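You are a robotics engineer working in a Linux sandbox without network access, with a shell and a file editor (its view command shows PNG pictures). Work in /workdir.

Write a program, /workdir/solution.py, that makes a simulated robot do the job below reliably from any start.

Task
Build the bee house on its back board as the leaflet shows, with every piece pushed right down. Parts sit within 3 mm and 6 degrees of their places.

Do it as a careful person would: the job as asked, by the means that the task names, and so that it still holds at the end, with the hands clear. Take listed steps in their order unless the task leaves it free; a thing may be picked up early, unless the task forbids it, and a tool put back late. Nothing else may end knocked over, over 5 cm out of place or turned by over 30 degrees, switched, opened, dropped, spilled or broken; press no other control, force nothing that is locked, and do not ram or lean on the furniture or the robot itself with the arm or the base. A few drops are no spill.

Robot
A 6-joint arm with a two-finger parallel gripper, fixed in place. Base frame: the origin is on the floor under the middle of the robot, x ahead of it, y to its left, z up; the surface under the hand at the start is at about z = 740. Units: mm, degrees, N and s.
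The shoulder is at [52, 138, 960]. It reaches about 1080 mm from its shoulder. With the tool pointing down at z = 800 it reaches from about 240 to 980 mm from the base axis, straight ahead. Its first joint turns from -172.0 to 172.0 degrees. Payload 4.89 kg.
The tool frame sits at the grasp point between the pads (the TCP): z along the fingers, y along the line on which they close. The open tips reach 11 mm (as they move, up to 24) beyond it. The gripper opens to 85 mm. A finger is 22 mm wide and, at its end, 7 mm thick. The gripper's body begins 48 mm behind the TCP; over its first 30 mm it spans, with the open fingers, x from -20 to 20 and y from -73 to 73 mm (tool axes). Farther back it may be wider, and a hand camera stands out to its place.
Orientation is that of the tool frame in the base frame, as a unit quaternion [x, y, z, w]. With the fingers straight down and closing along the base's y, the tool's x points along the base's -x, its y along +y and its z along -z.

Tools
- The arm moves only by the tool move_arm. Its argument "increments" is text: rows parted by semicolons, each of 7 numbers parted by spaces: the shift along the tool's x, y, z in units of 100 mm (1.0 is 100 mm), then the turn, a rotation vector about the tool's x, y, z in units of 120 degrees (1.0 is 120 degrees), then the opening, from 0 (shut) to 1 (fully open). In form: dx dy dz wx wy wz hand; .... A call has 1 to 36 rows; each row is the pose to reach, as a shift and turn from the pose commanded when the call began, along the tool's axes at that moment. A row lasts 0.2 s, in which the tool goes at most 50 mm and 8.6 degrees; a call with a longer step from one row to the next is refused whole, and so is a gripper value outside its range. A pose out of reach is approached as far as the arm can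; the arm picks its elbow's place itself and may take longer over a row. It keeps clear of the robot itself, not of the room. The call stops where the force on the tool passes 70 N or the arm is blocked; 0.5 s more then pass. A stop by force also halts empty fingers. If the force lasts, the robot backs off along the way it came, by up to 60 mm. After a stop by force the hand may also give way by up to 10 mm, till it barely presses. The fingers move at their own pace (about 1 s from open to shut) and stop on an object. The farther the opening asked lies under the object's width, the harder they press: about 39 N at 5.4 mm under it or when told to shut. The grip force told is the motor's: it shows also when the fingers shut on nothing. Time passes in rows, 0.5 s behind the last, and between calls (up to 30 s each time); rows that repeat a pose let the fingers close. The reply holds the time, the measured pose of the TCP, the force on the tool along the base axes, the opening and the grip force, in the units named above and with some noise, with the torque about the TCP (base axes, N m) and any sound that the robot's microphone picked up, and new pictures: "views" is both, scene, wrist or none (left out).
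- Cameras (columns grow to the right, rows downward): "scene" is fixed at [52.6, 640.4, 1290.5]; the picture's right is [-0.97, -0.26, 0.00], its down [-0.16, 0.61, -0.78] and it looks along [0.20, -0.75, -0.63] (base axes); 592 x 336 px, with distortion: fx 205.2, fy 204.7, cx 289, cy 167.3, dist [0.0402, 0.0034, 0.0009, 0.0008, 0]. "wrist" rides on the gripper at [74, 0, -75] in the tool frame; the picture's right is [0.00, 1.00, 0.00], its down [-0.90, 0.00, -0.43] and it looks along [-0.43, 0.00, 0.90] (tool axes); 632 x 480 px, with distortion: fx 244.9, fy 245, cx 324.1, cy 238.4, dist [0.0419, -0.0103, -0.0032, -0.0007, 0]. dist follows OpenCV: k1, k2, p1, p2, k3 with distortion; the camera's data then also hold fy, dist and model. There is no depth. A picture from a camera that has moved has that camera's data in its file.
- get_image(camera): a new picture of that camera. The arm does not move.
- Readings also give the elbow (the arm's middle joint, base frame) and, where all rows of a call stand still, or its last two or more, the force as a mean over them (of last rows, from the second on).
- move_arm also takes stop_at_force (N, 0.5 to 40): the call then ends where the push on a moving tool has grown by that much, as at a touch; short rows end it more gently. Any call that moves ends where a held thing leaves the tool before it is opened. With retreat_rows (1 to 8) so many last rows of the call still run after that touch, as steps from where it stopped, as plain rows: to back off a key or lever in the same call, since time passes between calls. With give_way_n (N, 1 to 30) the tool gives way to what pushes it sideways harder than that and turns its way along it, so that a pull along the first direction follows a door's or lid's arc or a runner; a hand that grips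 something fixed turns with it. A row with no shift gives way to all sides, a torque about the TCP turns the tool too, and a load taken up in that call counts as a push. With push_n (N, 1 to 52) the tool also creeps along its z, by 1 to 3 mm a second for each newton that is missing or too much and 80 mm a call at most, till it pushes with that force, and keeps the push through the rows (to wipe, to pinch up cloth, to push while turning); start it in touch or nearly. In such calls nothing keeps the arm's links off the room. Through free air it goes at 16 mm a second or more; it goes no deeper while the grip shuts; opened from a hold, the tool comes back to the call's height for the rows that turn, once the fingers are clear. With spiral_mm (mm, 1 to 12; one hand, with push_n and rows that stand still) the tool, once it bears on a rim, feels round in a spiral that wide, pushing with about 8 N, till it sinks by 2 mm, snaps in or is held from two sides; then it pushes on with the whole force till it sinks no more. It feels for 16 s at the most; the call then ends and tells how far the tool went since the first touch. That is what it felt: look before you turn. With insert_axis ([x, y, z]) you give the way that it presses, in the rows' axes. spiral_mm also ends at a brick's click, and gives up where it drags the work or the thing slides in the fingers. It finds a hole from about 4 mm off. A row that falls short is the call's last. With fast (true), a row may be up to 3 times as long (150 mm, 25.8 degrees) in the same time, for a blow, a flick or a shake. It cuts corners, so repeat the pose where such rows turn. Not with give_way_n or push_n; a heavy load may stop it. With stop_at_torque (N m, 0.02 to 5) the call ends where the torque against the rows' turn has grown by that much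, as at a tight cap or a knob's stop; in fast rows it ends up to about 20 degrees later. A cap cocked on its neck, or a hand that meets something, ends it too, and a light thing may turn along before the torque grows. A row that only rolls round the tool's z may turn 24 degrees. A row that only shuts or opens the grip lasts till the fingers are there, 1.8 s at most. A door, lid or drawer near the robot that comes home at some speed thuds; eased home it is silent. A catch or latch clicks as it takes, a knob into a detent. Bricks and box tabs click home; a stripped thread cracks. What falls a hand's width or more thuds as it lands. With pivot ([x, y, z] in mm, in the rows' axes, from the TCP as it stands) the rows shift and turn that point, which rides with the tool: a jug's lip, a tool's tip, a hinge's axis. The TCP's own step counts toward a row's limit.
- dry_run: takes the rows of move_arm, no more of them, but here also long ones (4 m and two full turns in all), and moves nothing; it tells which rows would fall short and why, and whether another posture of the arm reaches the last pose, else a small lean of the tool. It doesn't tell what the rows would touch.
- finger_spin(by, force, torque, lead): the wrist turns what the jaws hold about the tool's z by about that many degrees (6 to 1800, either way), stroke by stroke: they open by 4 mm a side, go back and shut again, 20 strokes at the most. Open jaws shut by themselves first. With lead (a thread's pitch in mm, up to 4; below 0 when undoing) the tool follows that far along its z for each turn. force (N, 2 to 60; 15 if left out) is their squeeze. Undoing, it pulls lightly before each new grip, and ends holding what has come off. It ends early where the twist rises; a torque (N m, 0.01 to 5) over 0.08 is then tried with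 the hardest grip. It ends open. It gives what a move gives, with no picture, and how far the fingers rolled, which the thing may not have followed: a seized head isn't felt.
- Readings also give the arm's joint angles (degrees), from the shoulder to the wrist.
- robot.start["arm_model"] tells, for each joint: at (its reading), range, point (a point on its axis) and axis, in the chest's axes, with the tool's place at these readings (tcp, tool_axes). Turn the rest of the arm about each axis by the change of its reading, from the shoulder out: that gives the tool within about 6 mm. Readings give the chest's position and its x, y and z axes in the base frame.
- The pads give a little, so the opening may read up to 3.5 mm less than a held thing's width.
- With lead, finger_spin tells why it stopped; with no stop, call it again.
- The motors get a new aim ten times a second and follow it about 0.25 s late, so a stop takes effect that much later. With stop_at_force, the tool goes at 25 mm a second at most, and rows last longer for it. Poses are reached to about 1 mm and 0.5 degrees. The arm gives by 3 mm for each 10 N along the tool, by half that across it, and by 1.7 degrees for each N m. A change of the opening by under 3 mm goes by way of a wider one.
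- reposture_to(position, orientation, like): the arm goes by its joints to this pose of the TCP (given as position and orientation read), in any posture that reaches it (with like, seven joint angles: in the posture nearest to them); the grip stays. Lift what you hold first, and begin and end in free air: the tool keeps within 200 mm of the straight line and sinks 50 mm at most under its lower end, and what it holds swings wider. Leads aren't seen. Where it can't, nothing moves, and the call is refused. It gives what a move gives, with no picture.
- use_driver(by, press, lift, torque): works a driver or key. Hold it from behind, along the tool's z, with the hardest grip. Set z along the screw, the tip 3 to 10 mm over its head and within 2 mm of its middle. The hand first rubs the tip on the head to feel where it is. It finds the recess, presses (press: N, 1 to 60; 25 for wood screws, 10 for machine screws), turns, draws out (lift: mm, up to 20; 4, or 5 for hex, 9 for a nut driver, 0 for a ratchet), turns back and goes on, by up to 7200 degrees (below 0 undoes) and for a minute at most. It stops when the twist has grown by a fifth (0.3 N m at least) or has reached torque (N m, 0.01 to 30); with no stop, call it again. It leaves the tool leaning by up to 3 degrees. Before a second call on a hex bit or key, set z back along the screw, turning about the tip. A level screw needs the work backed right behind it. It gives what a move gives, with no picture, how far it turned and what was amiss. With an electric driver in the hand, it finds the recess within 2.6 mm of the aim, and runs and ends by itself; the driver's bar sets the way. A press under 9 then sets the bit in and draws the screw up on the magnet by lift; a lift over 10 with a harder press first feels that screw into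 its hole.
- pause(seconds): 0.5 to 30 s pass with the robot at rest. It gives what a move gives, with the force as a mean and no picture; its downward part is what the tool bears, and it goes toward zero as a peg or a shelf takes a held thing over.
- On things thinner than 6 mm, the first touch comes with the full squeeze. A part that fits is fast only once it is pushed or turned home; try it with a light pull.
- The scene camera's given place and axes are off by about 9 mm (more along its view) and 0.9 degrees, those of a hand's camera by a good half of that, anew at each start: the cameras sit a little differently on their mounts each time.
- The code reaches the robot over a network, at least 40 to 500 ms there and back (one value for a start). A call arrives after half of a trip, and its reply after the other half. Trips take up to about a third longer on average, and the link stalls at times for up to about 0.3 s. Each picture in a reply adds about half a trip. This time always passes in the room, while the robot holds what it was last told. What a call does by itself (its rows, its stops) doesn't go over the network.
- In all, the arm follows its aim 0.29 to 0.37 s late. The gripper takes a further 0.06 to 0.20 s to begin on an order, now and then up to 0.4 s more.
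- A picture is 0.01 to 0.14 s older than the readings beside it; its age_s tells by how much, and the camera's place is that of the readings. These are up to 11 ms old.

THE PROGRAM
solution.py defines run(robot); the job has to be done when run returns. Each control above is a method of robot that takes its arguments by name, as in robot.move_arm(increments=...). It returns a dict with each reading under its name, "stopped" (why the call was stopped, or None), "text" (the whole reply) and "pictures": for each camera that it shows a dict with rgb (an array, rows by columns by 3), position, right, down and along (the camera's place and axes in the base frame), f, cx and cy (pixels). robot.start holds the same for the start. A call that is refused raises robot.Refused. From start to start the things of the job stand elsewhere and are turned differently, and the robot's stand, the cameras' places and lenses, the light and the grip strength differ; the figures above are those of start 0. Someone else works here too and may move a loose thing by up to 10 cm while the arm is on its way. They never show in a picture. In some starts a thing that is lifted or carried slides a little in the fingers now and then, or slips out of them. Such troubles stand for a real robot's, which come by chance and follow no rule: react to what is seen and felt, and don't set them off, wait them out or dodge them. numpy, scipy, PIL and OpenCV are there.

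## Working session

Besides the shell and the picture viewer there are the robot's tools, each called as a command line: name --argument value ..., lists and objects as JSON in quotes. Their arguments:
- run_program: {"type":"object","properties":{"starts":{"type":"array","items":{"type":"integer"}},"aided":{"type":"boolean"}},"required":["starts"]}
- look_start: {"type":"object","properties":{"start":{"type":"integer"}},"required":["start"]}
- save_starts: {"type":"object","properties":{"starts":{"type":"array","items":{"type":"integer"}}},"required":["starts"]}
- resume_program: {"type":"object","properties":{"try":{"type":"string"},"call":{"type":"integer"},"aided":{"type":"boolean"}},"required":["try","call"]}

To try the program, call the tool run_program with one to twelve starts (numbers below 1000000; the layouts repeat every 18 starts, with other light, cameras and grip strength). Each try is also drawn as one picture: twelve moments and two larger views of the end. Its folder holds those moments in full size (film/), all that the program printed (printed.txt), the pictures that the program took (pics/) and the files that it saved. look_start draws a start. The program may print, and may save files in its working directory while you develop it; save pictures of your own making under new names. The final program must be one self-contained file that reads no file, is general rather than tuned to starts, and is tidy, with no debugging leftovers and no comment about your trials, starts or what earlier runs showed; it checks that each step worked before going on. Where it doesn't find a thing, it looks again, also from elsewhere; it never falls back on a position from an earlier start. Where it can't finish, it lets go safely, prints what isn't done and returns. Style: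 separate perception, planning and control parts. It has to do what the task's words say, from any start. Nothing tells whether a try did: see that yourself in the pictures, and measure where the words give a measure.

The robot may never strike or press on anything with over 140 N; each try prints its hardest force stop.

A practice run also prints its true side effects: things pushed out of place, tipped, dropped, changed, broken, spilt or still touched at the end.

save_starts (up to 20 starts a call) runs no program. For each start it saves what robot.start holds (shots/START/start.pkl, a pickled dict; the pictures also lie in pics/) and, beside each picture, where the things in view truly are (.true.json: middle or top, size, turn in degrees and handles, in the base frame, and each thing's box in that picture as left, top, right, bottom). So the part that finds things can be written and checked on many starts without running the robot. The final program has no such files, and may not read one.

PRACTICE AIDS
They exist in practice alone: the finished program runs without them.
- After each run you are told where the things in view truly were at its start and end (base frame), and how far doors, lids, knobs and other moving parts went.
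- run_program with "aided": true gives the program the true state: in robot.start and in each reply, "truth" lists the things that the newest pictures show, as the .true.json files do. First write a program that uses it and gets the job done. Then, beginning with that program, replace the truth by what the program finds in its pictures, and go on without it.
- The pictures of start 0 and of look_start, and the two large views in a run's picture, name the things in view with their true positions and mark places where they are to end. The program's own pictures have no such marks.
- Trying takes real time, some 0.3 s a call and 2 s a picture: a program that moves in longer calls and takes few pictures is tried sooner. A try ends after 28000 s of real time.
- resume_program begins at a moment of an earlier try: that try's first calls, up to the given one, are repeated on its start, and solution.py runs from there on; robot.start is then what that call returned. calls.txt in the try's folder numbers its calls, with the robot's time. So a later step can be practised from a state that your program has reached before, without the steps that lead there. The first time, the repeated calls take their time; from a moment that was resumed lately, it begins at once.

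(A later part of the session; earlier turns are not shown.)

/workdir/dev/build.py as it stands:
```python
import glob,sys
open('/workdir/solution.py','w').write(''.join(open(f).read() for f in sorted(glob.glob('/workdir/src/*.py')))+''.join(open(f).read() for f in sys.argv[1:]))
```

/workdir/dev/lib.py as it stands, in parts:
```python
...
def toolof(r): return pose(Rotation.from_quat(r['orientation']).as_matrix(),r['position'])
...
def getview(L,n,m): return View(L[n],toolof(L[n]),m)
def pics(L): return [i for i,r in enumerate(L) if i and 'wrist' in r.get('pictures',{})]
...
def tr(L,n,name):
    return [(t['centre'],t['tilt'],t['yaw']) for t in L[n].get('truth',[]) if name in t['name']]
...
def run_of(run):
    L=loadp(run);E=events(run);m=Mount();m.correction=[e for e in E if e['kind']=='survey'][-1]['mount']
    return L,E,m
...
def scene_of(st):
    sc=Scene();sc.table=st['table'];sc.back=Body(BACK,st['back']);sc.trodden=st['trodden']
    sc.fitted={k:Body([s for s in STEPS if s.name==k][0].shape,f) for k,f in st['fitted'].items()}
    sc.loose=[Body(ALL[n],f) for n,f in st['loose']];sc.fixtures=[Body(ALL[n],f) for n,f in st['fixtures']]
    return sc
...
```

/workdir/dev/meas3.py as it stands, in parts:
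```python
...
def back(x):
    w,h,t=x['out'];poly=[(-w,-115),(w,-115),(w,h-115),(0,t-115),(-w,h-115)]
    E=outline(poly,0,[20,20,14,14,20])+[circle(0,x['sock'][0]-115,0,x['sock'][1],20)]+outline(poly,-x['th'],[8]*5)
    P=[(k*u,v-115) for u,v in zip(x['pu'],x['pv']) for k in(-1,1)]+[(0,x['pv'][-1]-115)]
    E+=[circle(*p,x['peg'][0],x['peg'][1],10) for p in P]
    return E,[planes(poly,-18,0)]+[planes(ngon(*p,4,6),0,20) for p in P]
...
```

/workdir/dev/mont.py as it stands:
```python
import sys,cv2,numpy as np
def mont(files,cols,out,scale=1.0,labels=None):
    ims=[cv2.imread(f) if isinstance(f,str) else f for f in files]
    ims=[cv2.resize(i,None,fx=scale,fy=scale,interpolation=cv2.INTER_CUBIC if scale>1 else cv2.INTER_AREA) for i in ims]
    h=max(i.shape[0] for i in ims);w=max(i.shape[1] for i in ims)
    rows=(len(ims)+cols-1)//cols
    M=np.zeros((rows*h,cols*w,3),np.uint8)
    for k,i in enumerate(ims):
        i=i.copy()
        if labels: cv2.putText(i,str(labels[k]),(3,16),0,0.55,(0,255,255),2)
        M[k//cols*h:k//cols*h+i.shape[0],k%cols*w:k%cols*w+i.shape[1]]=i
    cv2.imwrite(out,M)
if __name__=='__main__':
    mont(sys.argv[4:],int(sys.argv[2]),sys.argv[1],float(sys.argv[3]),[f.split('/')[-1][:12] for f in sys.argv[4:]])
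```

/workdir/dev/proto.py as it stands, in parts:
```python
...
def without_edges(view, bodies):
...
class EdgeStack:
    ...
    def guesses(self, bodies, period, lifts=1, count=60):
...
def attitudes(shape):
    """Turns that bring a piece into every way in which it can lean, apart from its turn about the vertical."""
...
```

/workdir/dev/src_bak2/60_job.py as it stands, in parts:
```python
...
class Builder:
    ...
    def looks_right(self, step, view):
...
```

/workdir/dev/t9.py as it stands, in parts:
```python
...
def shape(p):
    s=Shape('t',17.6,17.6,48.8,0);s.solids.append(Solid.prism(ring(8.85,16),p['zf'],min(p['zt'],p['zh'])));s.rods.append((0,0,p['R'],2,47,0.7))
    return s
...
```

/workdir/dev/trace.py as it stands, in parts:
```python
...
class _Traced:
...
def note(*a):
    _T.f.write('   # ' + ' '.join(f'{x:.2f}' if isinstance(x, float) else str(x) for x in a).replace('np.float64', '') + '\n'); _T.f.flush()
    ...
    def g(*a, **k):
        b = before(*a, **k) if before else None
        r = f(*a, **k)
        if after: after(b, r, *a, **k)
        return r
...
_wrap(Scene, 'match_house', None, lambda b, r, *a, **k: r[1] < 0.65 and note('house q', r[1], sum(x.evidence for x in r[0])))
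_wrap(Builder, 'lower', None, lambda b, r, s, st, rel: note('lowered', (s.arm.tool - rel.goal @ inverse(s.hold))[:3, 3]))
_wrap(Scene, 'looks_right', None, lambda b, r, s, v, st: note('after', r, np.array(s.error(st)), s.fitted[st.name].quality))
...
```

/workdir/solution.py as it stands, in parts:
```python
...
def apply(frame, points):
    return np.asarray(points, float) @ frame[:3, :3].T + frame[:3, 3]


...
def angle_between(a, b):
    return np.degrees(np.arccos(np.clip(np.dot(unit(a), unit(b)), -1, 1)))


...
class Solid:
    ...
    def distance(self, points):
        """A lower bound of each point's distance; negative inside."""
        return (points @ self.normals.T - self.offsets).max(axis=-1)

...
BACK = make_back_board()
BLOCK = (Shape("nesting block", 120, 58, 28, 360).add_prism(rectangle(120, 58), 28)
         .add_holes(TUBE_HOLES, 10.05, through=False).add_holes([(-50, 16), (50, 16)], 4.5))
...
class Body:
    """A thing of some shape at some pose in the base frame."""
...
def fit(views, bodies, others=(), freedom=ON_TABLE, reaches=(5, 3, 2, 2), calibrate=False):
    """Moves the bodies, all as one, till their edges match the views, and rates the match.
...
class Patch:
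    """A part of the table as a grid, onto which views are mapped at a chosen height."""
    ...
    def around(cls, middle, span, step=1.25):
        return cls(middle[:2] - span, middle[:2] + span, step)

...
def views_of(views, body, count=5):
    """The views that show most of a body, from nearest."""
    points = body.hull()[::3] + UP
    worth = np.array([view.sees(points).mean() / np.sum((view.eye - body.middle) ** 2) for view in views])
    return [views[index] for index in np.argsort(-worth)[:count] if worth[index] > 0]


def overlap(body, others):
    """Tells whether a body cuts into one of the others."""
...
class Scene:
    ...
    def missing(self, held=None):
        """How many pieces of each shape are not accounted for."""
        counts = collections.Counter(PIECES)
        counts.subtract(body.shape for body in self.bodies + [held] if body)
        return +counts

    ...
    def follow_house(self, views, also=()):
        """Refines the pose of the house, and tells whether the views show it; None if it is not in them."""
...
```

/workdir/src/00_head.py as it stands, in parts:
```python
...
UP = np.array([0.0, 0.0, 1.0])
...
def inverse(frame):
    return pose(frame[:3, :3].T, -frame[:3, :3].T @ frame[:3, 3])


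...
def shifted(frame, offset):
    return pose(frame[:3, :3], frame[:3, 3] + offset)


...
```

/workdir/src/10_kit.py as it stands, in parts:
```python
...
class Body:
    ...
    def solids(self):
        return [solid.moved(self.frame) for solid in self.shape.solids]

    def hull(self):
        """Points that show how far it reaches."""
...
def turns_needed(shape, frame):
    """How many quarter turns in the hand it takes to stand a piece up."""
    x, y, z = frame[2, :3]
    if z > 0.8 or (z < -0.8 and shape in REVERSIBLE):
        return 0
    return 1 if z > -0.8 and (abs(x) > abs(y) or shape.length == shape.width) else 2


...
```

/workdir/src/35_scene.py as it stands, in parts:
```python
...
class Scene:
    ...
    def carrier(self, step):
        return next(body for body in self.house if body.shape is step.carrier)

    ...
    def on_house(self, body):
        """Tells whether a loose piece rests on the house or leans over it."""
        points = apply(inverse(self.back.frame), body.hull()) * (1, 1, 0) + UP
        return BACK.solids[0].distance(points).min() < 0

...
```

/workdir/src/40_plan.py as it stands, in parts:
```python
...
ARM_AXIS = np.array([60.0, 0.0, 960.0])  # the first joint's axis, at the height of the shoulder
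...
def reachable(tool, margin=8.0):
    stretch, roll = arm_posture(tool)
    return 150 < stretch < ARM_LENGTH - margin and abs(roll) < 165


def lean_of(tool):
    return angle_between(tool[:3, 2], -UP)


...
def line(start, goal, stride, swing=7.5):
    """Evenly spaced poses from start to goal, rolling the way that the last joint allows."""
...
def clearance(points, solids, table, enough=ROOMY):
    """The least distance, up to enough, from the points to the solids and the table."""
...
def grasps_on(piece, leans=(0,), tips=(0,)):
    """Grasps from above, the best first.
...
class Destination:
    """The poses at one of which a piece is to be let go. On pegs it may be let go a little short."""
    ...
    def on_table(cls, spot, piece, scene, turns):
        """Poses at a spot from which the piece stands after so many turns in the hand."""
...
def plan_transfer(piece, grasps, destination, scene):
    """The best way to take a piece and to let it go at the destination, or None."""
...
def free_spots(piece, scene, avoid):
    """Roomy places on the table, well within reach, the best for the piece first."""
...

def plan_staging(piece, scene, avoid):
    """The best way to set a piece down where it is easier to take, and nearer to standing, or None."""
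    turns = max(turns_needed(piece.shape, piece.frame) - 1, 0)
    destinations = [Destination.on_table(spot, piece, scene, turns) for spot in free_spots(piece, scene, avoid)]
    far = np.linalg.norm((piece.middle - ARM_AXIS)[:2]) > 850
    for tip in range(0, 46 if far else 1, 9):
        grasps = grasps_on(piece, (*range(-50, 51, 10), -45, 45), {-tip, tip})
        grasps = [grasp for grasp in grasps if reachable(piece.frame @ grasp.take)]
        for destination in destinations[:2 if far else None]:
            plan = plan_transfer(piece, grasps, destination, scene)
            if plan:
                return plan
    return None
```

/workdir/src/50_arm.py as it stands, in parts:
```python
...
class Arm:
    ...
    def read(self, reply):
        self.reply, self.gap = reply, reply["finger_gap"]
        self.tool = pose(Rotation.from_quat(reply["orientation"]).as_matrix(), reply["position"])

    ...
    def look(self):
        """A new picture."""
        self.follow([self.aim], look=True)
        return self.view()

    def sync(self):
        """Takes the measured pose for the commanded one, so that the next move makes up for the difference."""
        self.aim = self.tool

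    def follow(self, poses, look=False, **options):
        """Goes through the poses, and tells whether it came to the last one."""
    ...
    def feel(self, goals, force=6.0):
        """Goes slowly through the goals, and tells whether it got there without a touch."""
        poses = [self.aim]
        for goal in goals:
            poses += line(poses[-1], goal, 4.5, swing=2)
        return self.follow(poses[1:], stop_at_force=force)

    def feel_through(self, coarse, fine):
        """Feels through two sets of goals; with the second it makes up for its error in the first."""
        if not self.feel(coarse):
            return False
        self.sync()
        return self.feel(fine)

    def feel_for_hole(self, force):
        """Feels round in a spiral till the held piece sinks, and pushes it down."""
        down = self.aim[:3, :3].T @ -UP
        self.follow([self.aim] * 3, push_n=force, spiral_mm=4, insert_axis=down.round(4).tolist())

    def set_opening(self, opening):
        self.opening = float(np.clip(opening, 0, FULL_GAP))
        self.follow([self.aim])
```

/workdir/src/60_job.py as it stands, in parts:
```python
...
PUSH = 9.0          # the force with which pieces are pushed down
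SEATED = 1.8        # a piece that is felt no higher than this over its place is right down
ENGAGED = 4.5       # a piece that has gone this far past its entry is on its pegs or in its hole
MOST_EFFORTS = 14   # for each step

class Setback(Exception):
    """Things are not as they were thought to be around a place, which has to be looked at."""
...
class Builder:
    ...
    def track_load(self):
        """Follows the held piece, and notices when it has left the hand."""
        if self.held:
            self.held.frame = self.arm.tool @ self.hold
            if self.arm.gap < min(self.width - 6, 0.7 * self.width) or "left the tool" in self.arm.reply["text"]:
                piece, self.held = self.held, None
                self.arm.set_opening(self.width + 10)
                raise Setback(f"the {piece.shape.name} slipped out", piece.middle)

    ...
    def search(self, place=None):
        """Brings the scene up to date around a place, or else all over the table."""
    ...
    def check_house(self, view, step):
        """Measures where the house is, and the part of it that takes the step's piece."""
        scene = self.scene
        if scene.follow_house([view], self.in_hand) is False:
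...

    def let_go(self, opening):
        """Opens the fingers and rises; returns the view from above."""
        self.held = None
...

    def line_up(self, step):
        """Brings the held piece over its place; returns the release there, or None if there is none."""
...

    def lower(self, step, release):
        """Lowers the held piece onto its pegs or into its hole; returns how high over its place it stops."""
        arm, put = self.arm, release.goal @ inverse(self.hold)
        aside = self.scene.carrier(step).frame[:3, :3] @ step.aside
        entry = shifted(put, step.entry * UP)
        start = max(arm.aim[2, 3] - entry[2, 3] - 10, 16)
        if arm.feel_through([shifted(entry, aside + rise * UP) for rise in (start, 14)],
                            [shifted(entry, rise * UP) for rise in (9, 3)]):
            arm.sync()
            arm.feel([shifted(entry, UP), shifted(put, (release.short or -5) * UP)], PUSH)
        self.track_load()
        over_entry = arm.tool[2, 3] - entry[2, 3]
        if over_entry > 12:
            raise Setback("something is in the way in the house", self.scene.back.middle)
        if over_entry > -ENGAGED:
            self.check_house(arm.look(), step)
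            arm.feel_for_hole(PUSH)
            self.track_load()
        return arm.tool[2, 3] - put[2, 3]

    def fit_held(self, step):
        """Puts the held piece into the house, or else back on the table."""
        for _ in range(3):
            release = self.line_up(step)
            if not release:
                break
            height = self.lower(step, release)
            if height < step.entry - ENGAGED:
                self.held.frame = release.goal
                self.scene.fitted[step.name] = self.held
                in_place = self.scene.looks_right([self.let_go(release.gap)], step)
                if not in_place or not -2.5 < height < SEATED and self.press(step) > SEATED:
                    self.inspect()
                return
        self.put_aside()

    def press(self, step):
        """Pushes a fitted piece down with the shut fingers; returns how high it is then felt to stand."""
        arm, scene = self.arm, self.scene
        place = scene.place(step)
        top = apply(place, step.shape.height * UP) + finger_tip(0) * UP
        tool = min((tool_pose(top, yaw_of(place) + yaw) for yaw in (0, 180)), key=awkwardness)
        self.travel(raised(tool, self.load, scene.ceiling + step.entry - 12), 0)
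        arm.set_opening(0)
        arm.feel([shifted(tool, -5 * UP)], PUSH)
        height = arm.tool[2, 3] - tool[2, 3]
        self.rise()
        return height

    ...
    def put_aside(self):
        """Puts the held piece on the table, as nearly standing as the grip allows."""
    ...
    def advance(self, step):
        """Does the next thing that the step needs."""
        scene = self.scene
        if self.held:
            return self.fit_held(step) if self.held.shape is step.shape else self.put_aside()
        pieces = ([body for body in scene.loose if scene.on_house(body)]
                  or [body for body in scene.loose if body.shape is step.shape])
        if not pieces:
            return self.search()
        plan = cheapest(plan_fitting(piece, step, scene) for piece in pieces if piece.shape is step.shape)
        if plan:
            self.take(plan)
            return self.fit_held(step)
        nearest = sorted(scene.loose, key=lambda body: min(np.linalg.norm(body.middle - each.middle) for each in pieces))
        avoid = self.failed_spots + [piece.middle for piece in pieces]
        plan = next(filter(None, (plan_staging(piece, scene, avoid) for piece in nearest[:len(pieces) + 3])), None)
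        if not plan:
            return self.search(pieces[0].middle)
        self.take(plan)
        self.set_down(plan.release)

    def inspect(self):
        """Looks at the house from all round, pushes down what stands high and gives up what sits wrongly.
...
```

View /workdir/dev/a.png

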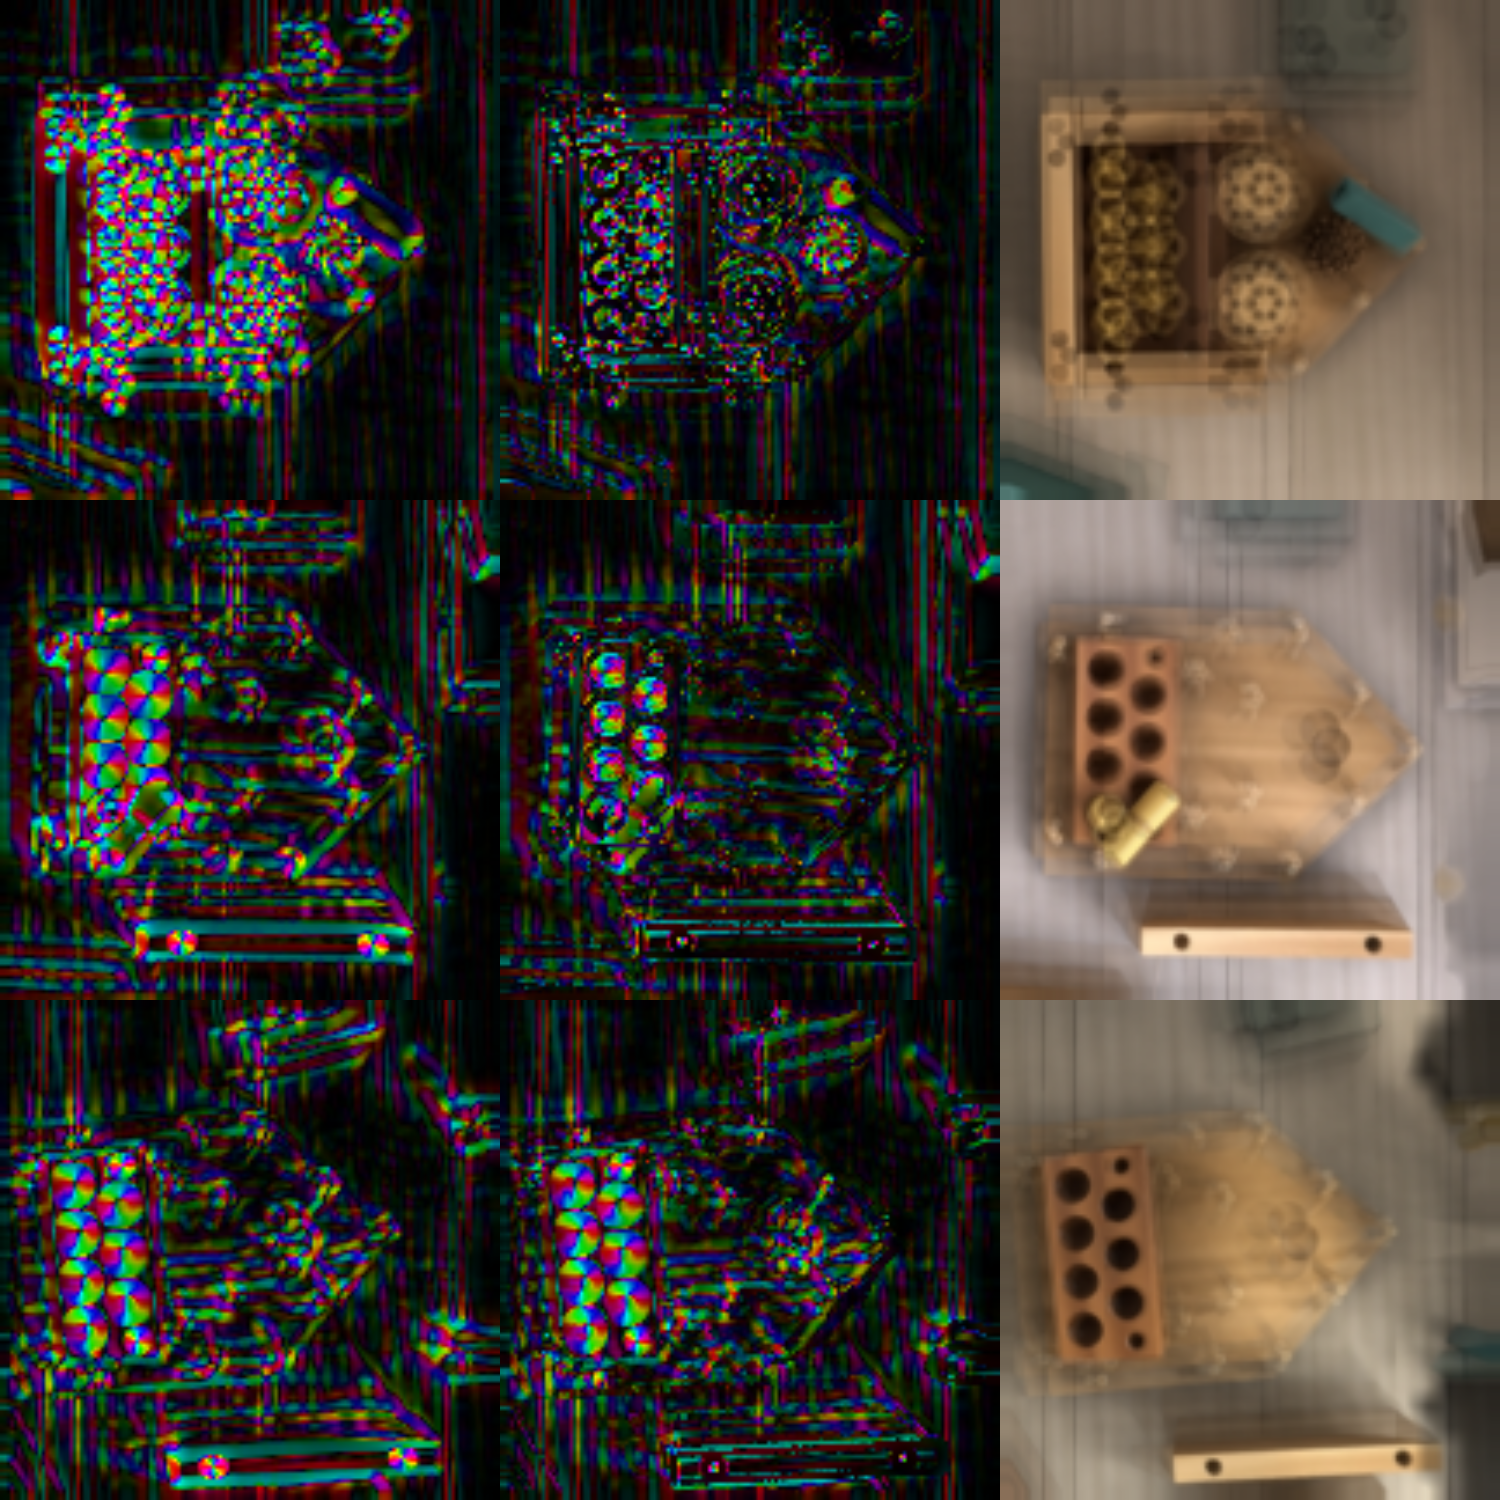

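```bash
cd /workdir && python3 - <<'E'
p='src/60_job.py';s=open(p).read()
s=s.replace('''ENGAGED = 4.5       # a piece that has gone this far past its entry is on its pegs or in its hole
''','')
s=s.replace('''                self.arm.set_opening(self.width + 10)
                raise''','''                self.arm.set_opening(self.arm.gap + 10)
                self.arm.follow(line(self.arm.aim, shifted(self.arm.aim, 70 * UP), 16))
                raise''')
old=s[s.index('    def lower(self'):s.index('    def press(self')]
new='''    def lower(self, step, release):
        """Lowers the held piece onto its pegs or into its hole.

        Returns how high over its place it stops, or None if it has not gone on or in.
        """
        arm, put = self.arm, release.goal @ inverse(self.hold)
        aside = self.scene.carrier(step).frame[:3, :3] @ step.aside
        entry, engaged = shifted(put, step.entry * UP), put[2, 3] + max(0.45 * step.entry, release.short + 1.5)
        start = max(arm.aim[2, 3] - entry[2, 3] - 10, 16)
        if arm.feel_through([shifted(entry, aside + rise * UP) for rise in (start, 14)],
                            [shifted(entry, rise * UP) for rise in (9, 3)]):
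            arm.sync()
            arm.feel([shifted(entry, UP), shifted(put, (release.short or -5) * UP)], PUSH)
        self.track_load()
        if arm.tool[2, 3] > entry[2, 3] + 12:
            raise Setback("something is in the way in the house", self.scene.back.middle)
        if arm.tool[2, 3] > engaged:
            self.check_house(arm.look(), step)
            arm.feel_for_hole(PUSH)
            self.track_load()
        return arm.tool[2, 3] - put[2, 3] if arm.tool[2, 3] < engaged else None

    def fit_held(self, step):
        """Puts the held piece into the house, or else back on the table."""
        for _ in range(2):
            release = self.line_up(step)
            height = self.lower(step, release) if release else None
            if height is not None:
                self.held.frame = release.goal
                self.scene.fitted[step.name] = self.held
                in_place = self.scene.looks_right([self.let_go(release.gap)], step)
                if not in_place or not -2.5 < height < SEATED and self.press(step) > SEATED:
                    self.inspect()
                return
        self.put_aside()

'''
s=s.replace(old,new)
old=s[s.index('        nearest = sorted(scene.loose'):s.index('        if not plan:\n            return self.search(pieces[0]')]
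new='''        plan = plan_rearranging(pieces, scene, self.failed_spots)
'''
s=s.replace(old,new)
open(p,'w').write(s)
p='src/40_plan.py';s=open(p).read()
old=s[s.index('def plan_staging'):]
new='''def plan_staging(piece, scene, avoid, turns):
    """The best way to set a piece down in the open, so many turns in the hand short of standing, or None."""
    spots = free_spots(piece, scene, avoid + [piece.middle])
    destinations = [Destination.on_table(spot, piece, scene, turns) for spot in spots]
    far = np.linalg.norm((piece.middle - ARM_AXIS)[:2]) > 850
    for tip in range(0, 46 if far else 1, 9):
        grasps = grasps_on(piece, (*range(-50, 51, 10), -45, 45), {-tip, tip})
        grasps = [grasp for grasp in grasps if reachable(piece.frame @ grasp.take)]
        for destination in destinations[:2 if far else None]:
            plan = plan_transfer(piece, grasps, destination, scene)
            if plan:
                return plan
    return None


def plan_rearranging(pieces, scene, avoid):
    """A move that makes one of the pieces easier to take, or None.

    It turns one nearer to standing, or else moves one as it lies, or else moves a neighbour away.
    """
    points, avoid = np.vstack([piece.hull() for piece in pieces]), avoid + [piece.middle for piece in pieces]
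    room = {body: clearance(points, body.solids(), -np.inf, 70) for body in scene.loose if body not in pieces}
    neighbours = sorted((body for body in room if room[body] < 70), key=room.get)
    moves = [(piece, turns_needed(piece.shape, piece.frame) - 1) for piece in pieces]
    moves += [(piece, turns_needed(piece.shape, piece.frame)) for piece in pieces + neighbours]
    return next(filter(None, (plan_staging(piece, scene, avoid, turns) for piece, turns in moves if turns >= 0)), None)
'''
s=s.replace(old,new)
open(p,'w').write(s)
p='dev/trace.py';s=open(p).read()
s=s.replace("note('lowered', ","note('lowered', r, ")
open(p,'w').write(s)
E
cat dev/t8.py; cat > dev/t16.py <<'E'
exec(open('/workdir/dev/lib.py').read())
L,E,m=run_of('runs/010_start39')
e=[e for e in E if e['kind']=='advance' and e['n']>=234][0];sc=scene_of(e['scene'])
P=[b for b in sc.loose if sc.on_house(b)];print([(b.shape.name,b.middle,b.frame[2,:3]) for b in P])
t=time.time();p=plan_rearranging(P,sc,[np.zeros(2)]);print(time.time()-t)
if p: print(p.piece.shape.name,lean_of(p.piece.frame@p.grasp.take),p.gap,p.cost,p.release)
E
python3 dev/t16.py
```

```text
exec(open('dev/lib.py').read())
import json
NAMES={s.name:s for s in list(PIECES)+[BACK,RACK,LEAFLET]}
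def scene_of(s):
    sc=Scene();S=pickle.load(open(f'shots/{s}/start.pkl','rb'))
    try:
        B=[Body(NAMES[n],f) for n,f in pickle.load(open(f'dev/world{s+18}.pkl','rb'))[1]]
    except Exception: B=[]
    T={}
    for f in glob.glob(f'shots/{s}/pics/*.true.json'):
        for t in json.load(open(f))['things']: T[tuple(t['centre'])]=t
    for b in truth_bodies(T.values()):
        if not any(np.linalg.norm(b.middle-x.middle)<5 for x in B): B.append(b)
    sc.back=[b for b in B if b.shape is BACK][0];sc.table=sc.back.frame[2,3]
    sc.fixtures=[b for b in B if b.shape in(RACK,LEAFLET)];sc.loose=[b for b in B if b.shape in PIECES]
    sc.trodden=[b.middle[:2] for b in B if b.shape is not LEAFLET]
    return sc
def desc(p,piece):
    t=piece.frame@p.grasp.take
    return f"c{p.cost:.1f}/o{p.gap-p.grasp.width:.0f}/f{p.release.gap-p.grasp.width:.0f}/x{p.grasp.hold[0,3]:.0f}/z{p.grasp.hold[2,3]:.0f}/s{p.release.short:.0f}/T{np.linalg.norm(rotation_vector((inverse(p.grasp.hold)@p.grasp.take)[:3,:3])):.0f}"+(f"/L{lean_of(t):.0f}" if lean_of(t)>1 else '')
if __name__=='__main__':
  for s in map(int,sys.argv[1:]):
    sc=scene_of(s);out=[];t0=time.time()
    for st in leaflet_steps():
        c=[b for b in sc.loose if b.shape is st.shape]
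        if not c:
            sc.fitted[st.name]=Body(st.shape,sc.place(st));continue
        P=[(plan_fitting(b,st,sc),b) for b in c];P=[x for x in P if x[0]]
        w=''
        if not P:
            b=c[0];p=plan_staging(b,sc,[])
            if not p: out.append(f'{st.name}:NONE{b.middle.round()}y{yaw_of(b.frame):.0f}');sc.loose.remove(b);sc.fitted[st.name]=Body(st.shape,sc.place(st));continue
            w=f'STAGE[{desc(p,b)} {b.middle[:2].round()}->{p.release.goal[:2,3].round()}]';b.frame=p.release.goal;P=[(plan_fitting(b,st,sc),b)]
            if not P[0][0]: out.append(st.name+w+'NONE2');sc.loose.remove(b);sc.fitted[st.name]=Body(st.shape,sc.place(st));continue
        p,b=min(P,key=lambda x:x[0].cost)
        if w or p.cost>1.5 or s==3: out.append(f'{st.name}:{w}{desc(p,b)}')
        sc.loose.remove(b);b.frame=p.release.goal;sc.fitted[st.name]=b
    print(s,f'{time.time()-t0:.0f}s',' '.join(out),flush=True)
[('ridge post', array([667.55, 261.86, 781.39]), array([-0.94, -0.19, -0.28]))]
20.68371081352234
ridge post 12.829113176994893 27 3.951927719195966 Release(goal=array([[  0.  ,   0.  ,   1.  , 722.5 ],
       [  0.  ,   1.  ,   0.  , 350.  ],
       [ -1.  ,   0.  ,   0.  , 748.15],
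       [  0.  ,   0.  ,   0.  ,   1.  ]]), short=0, gap=26, cost=np.float64(0.009115348192675387))
```

```bash
cd /workdir && python3 dev/build.py dev/trace.py && python3 -c "import ast;ast.parse(open('solution.py').read())" && cat > dev/t14.py <<'E'
exec(open('/workdir/dev/lib.py').read());exec(open('/workdir/dev/proto.py').read())
def find_leaning(views, stack, shape, known, back):
    t0=time.time()
    G=[(s, m @ rest) for rest in attitudes(shape) for s, m in stack.guesses([Body(shape, rest)], 360, 9 if shape is BLOCK else 15, 12)]
    G=[(s,f) for s,f in G if BACK.solids[0].distance(apply(inverse(back.frame),Body(shape,f).middle)*(1,1,0)+UP)<25]
    G.sort(key=lambda g:-g[0]);t1=time.time();out=[]
    for s,f in G:
        body=Body(shape,f)
        if overlap(body,known): continue
        near=views_of(views,body,6)
        fit(near,[body],known,np.diag([10.,10,10,10,10,10]),reaches=(6,4,3,2,2))
        out.append((s,body,len(out)))
        if len(out)>=100: break
    print('time',t1-t0,time.time()-t1)
    return sorted(out,key=lambda o:-o[1].quality)
for st,n,name in ((43,86,'tube'),(39,227,'ridge'),(42,27,'block')):
    L,E,m=run_of(f'runs/010_start{st}')
    P=[i for i in pics(L) if i>n][:7]
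    T=[t for t in tr(L,P[2],name) if t[1]>3][0]
    e=[e for e in E if e['kind']=='search' and e['n']==n][0];sc=scene_of(e['scene'])
    V=[getview(L,i,m) for i in P if toolof(L[i])[2,3]>900]
    shape=list(sc.missing())[0]
    print(st,shape.name,T,len(V),sc.follow_house(V))
    for mask,HP,THR in ((1,1,0.06),(0,1,0.06),(0,0,0.06),(1,0,0.06),(0,0.5,0.12)):
        print(mask,HP,THR)
        W=[without_edges(v,sc.bodies) for v in V] if mask else V
        stack=EdgeStack(Patch.around(sc.back.middle,160,max(2.0,shape.length/35)),W,sc.table)
        R=find_leaning(V,stack,shape,sc.bodies,sc.back)
        for s,b,k in R[:5]: print('  %.2f rank %d q %.2f ev %.0f'%(s,k,b.quality,b.evidence),b.middle-T[0],round(angle_between(b.frame[:3,2],UP)),overlap(b,sc.bodies),flush=True)
E
nohup python3 dev/t14.py > dev/t14.out 2>&1 &
```

```text
(no output)
```

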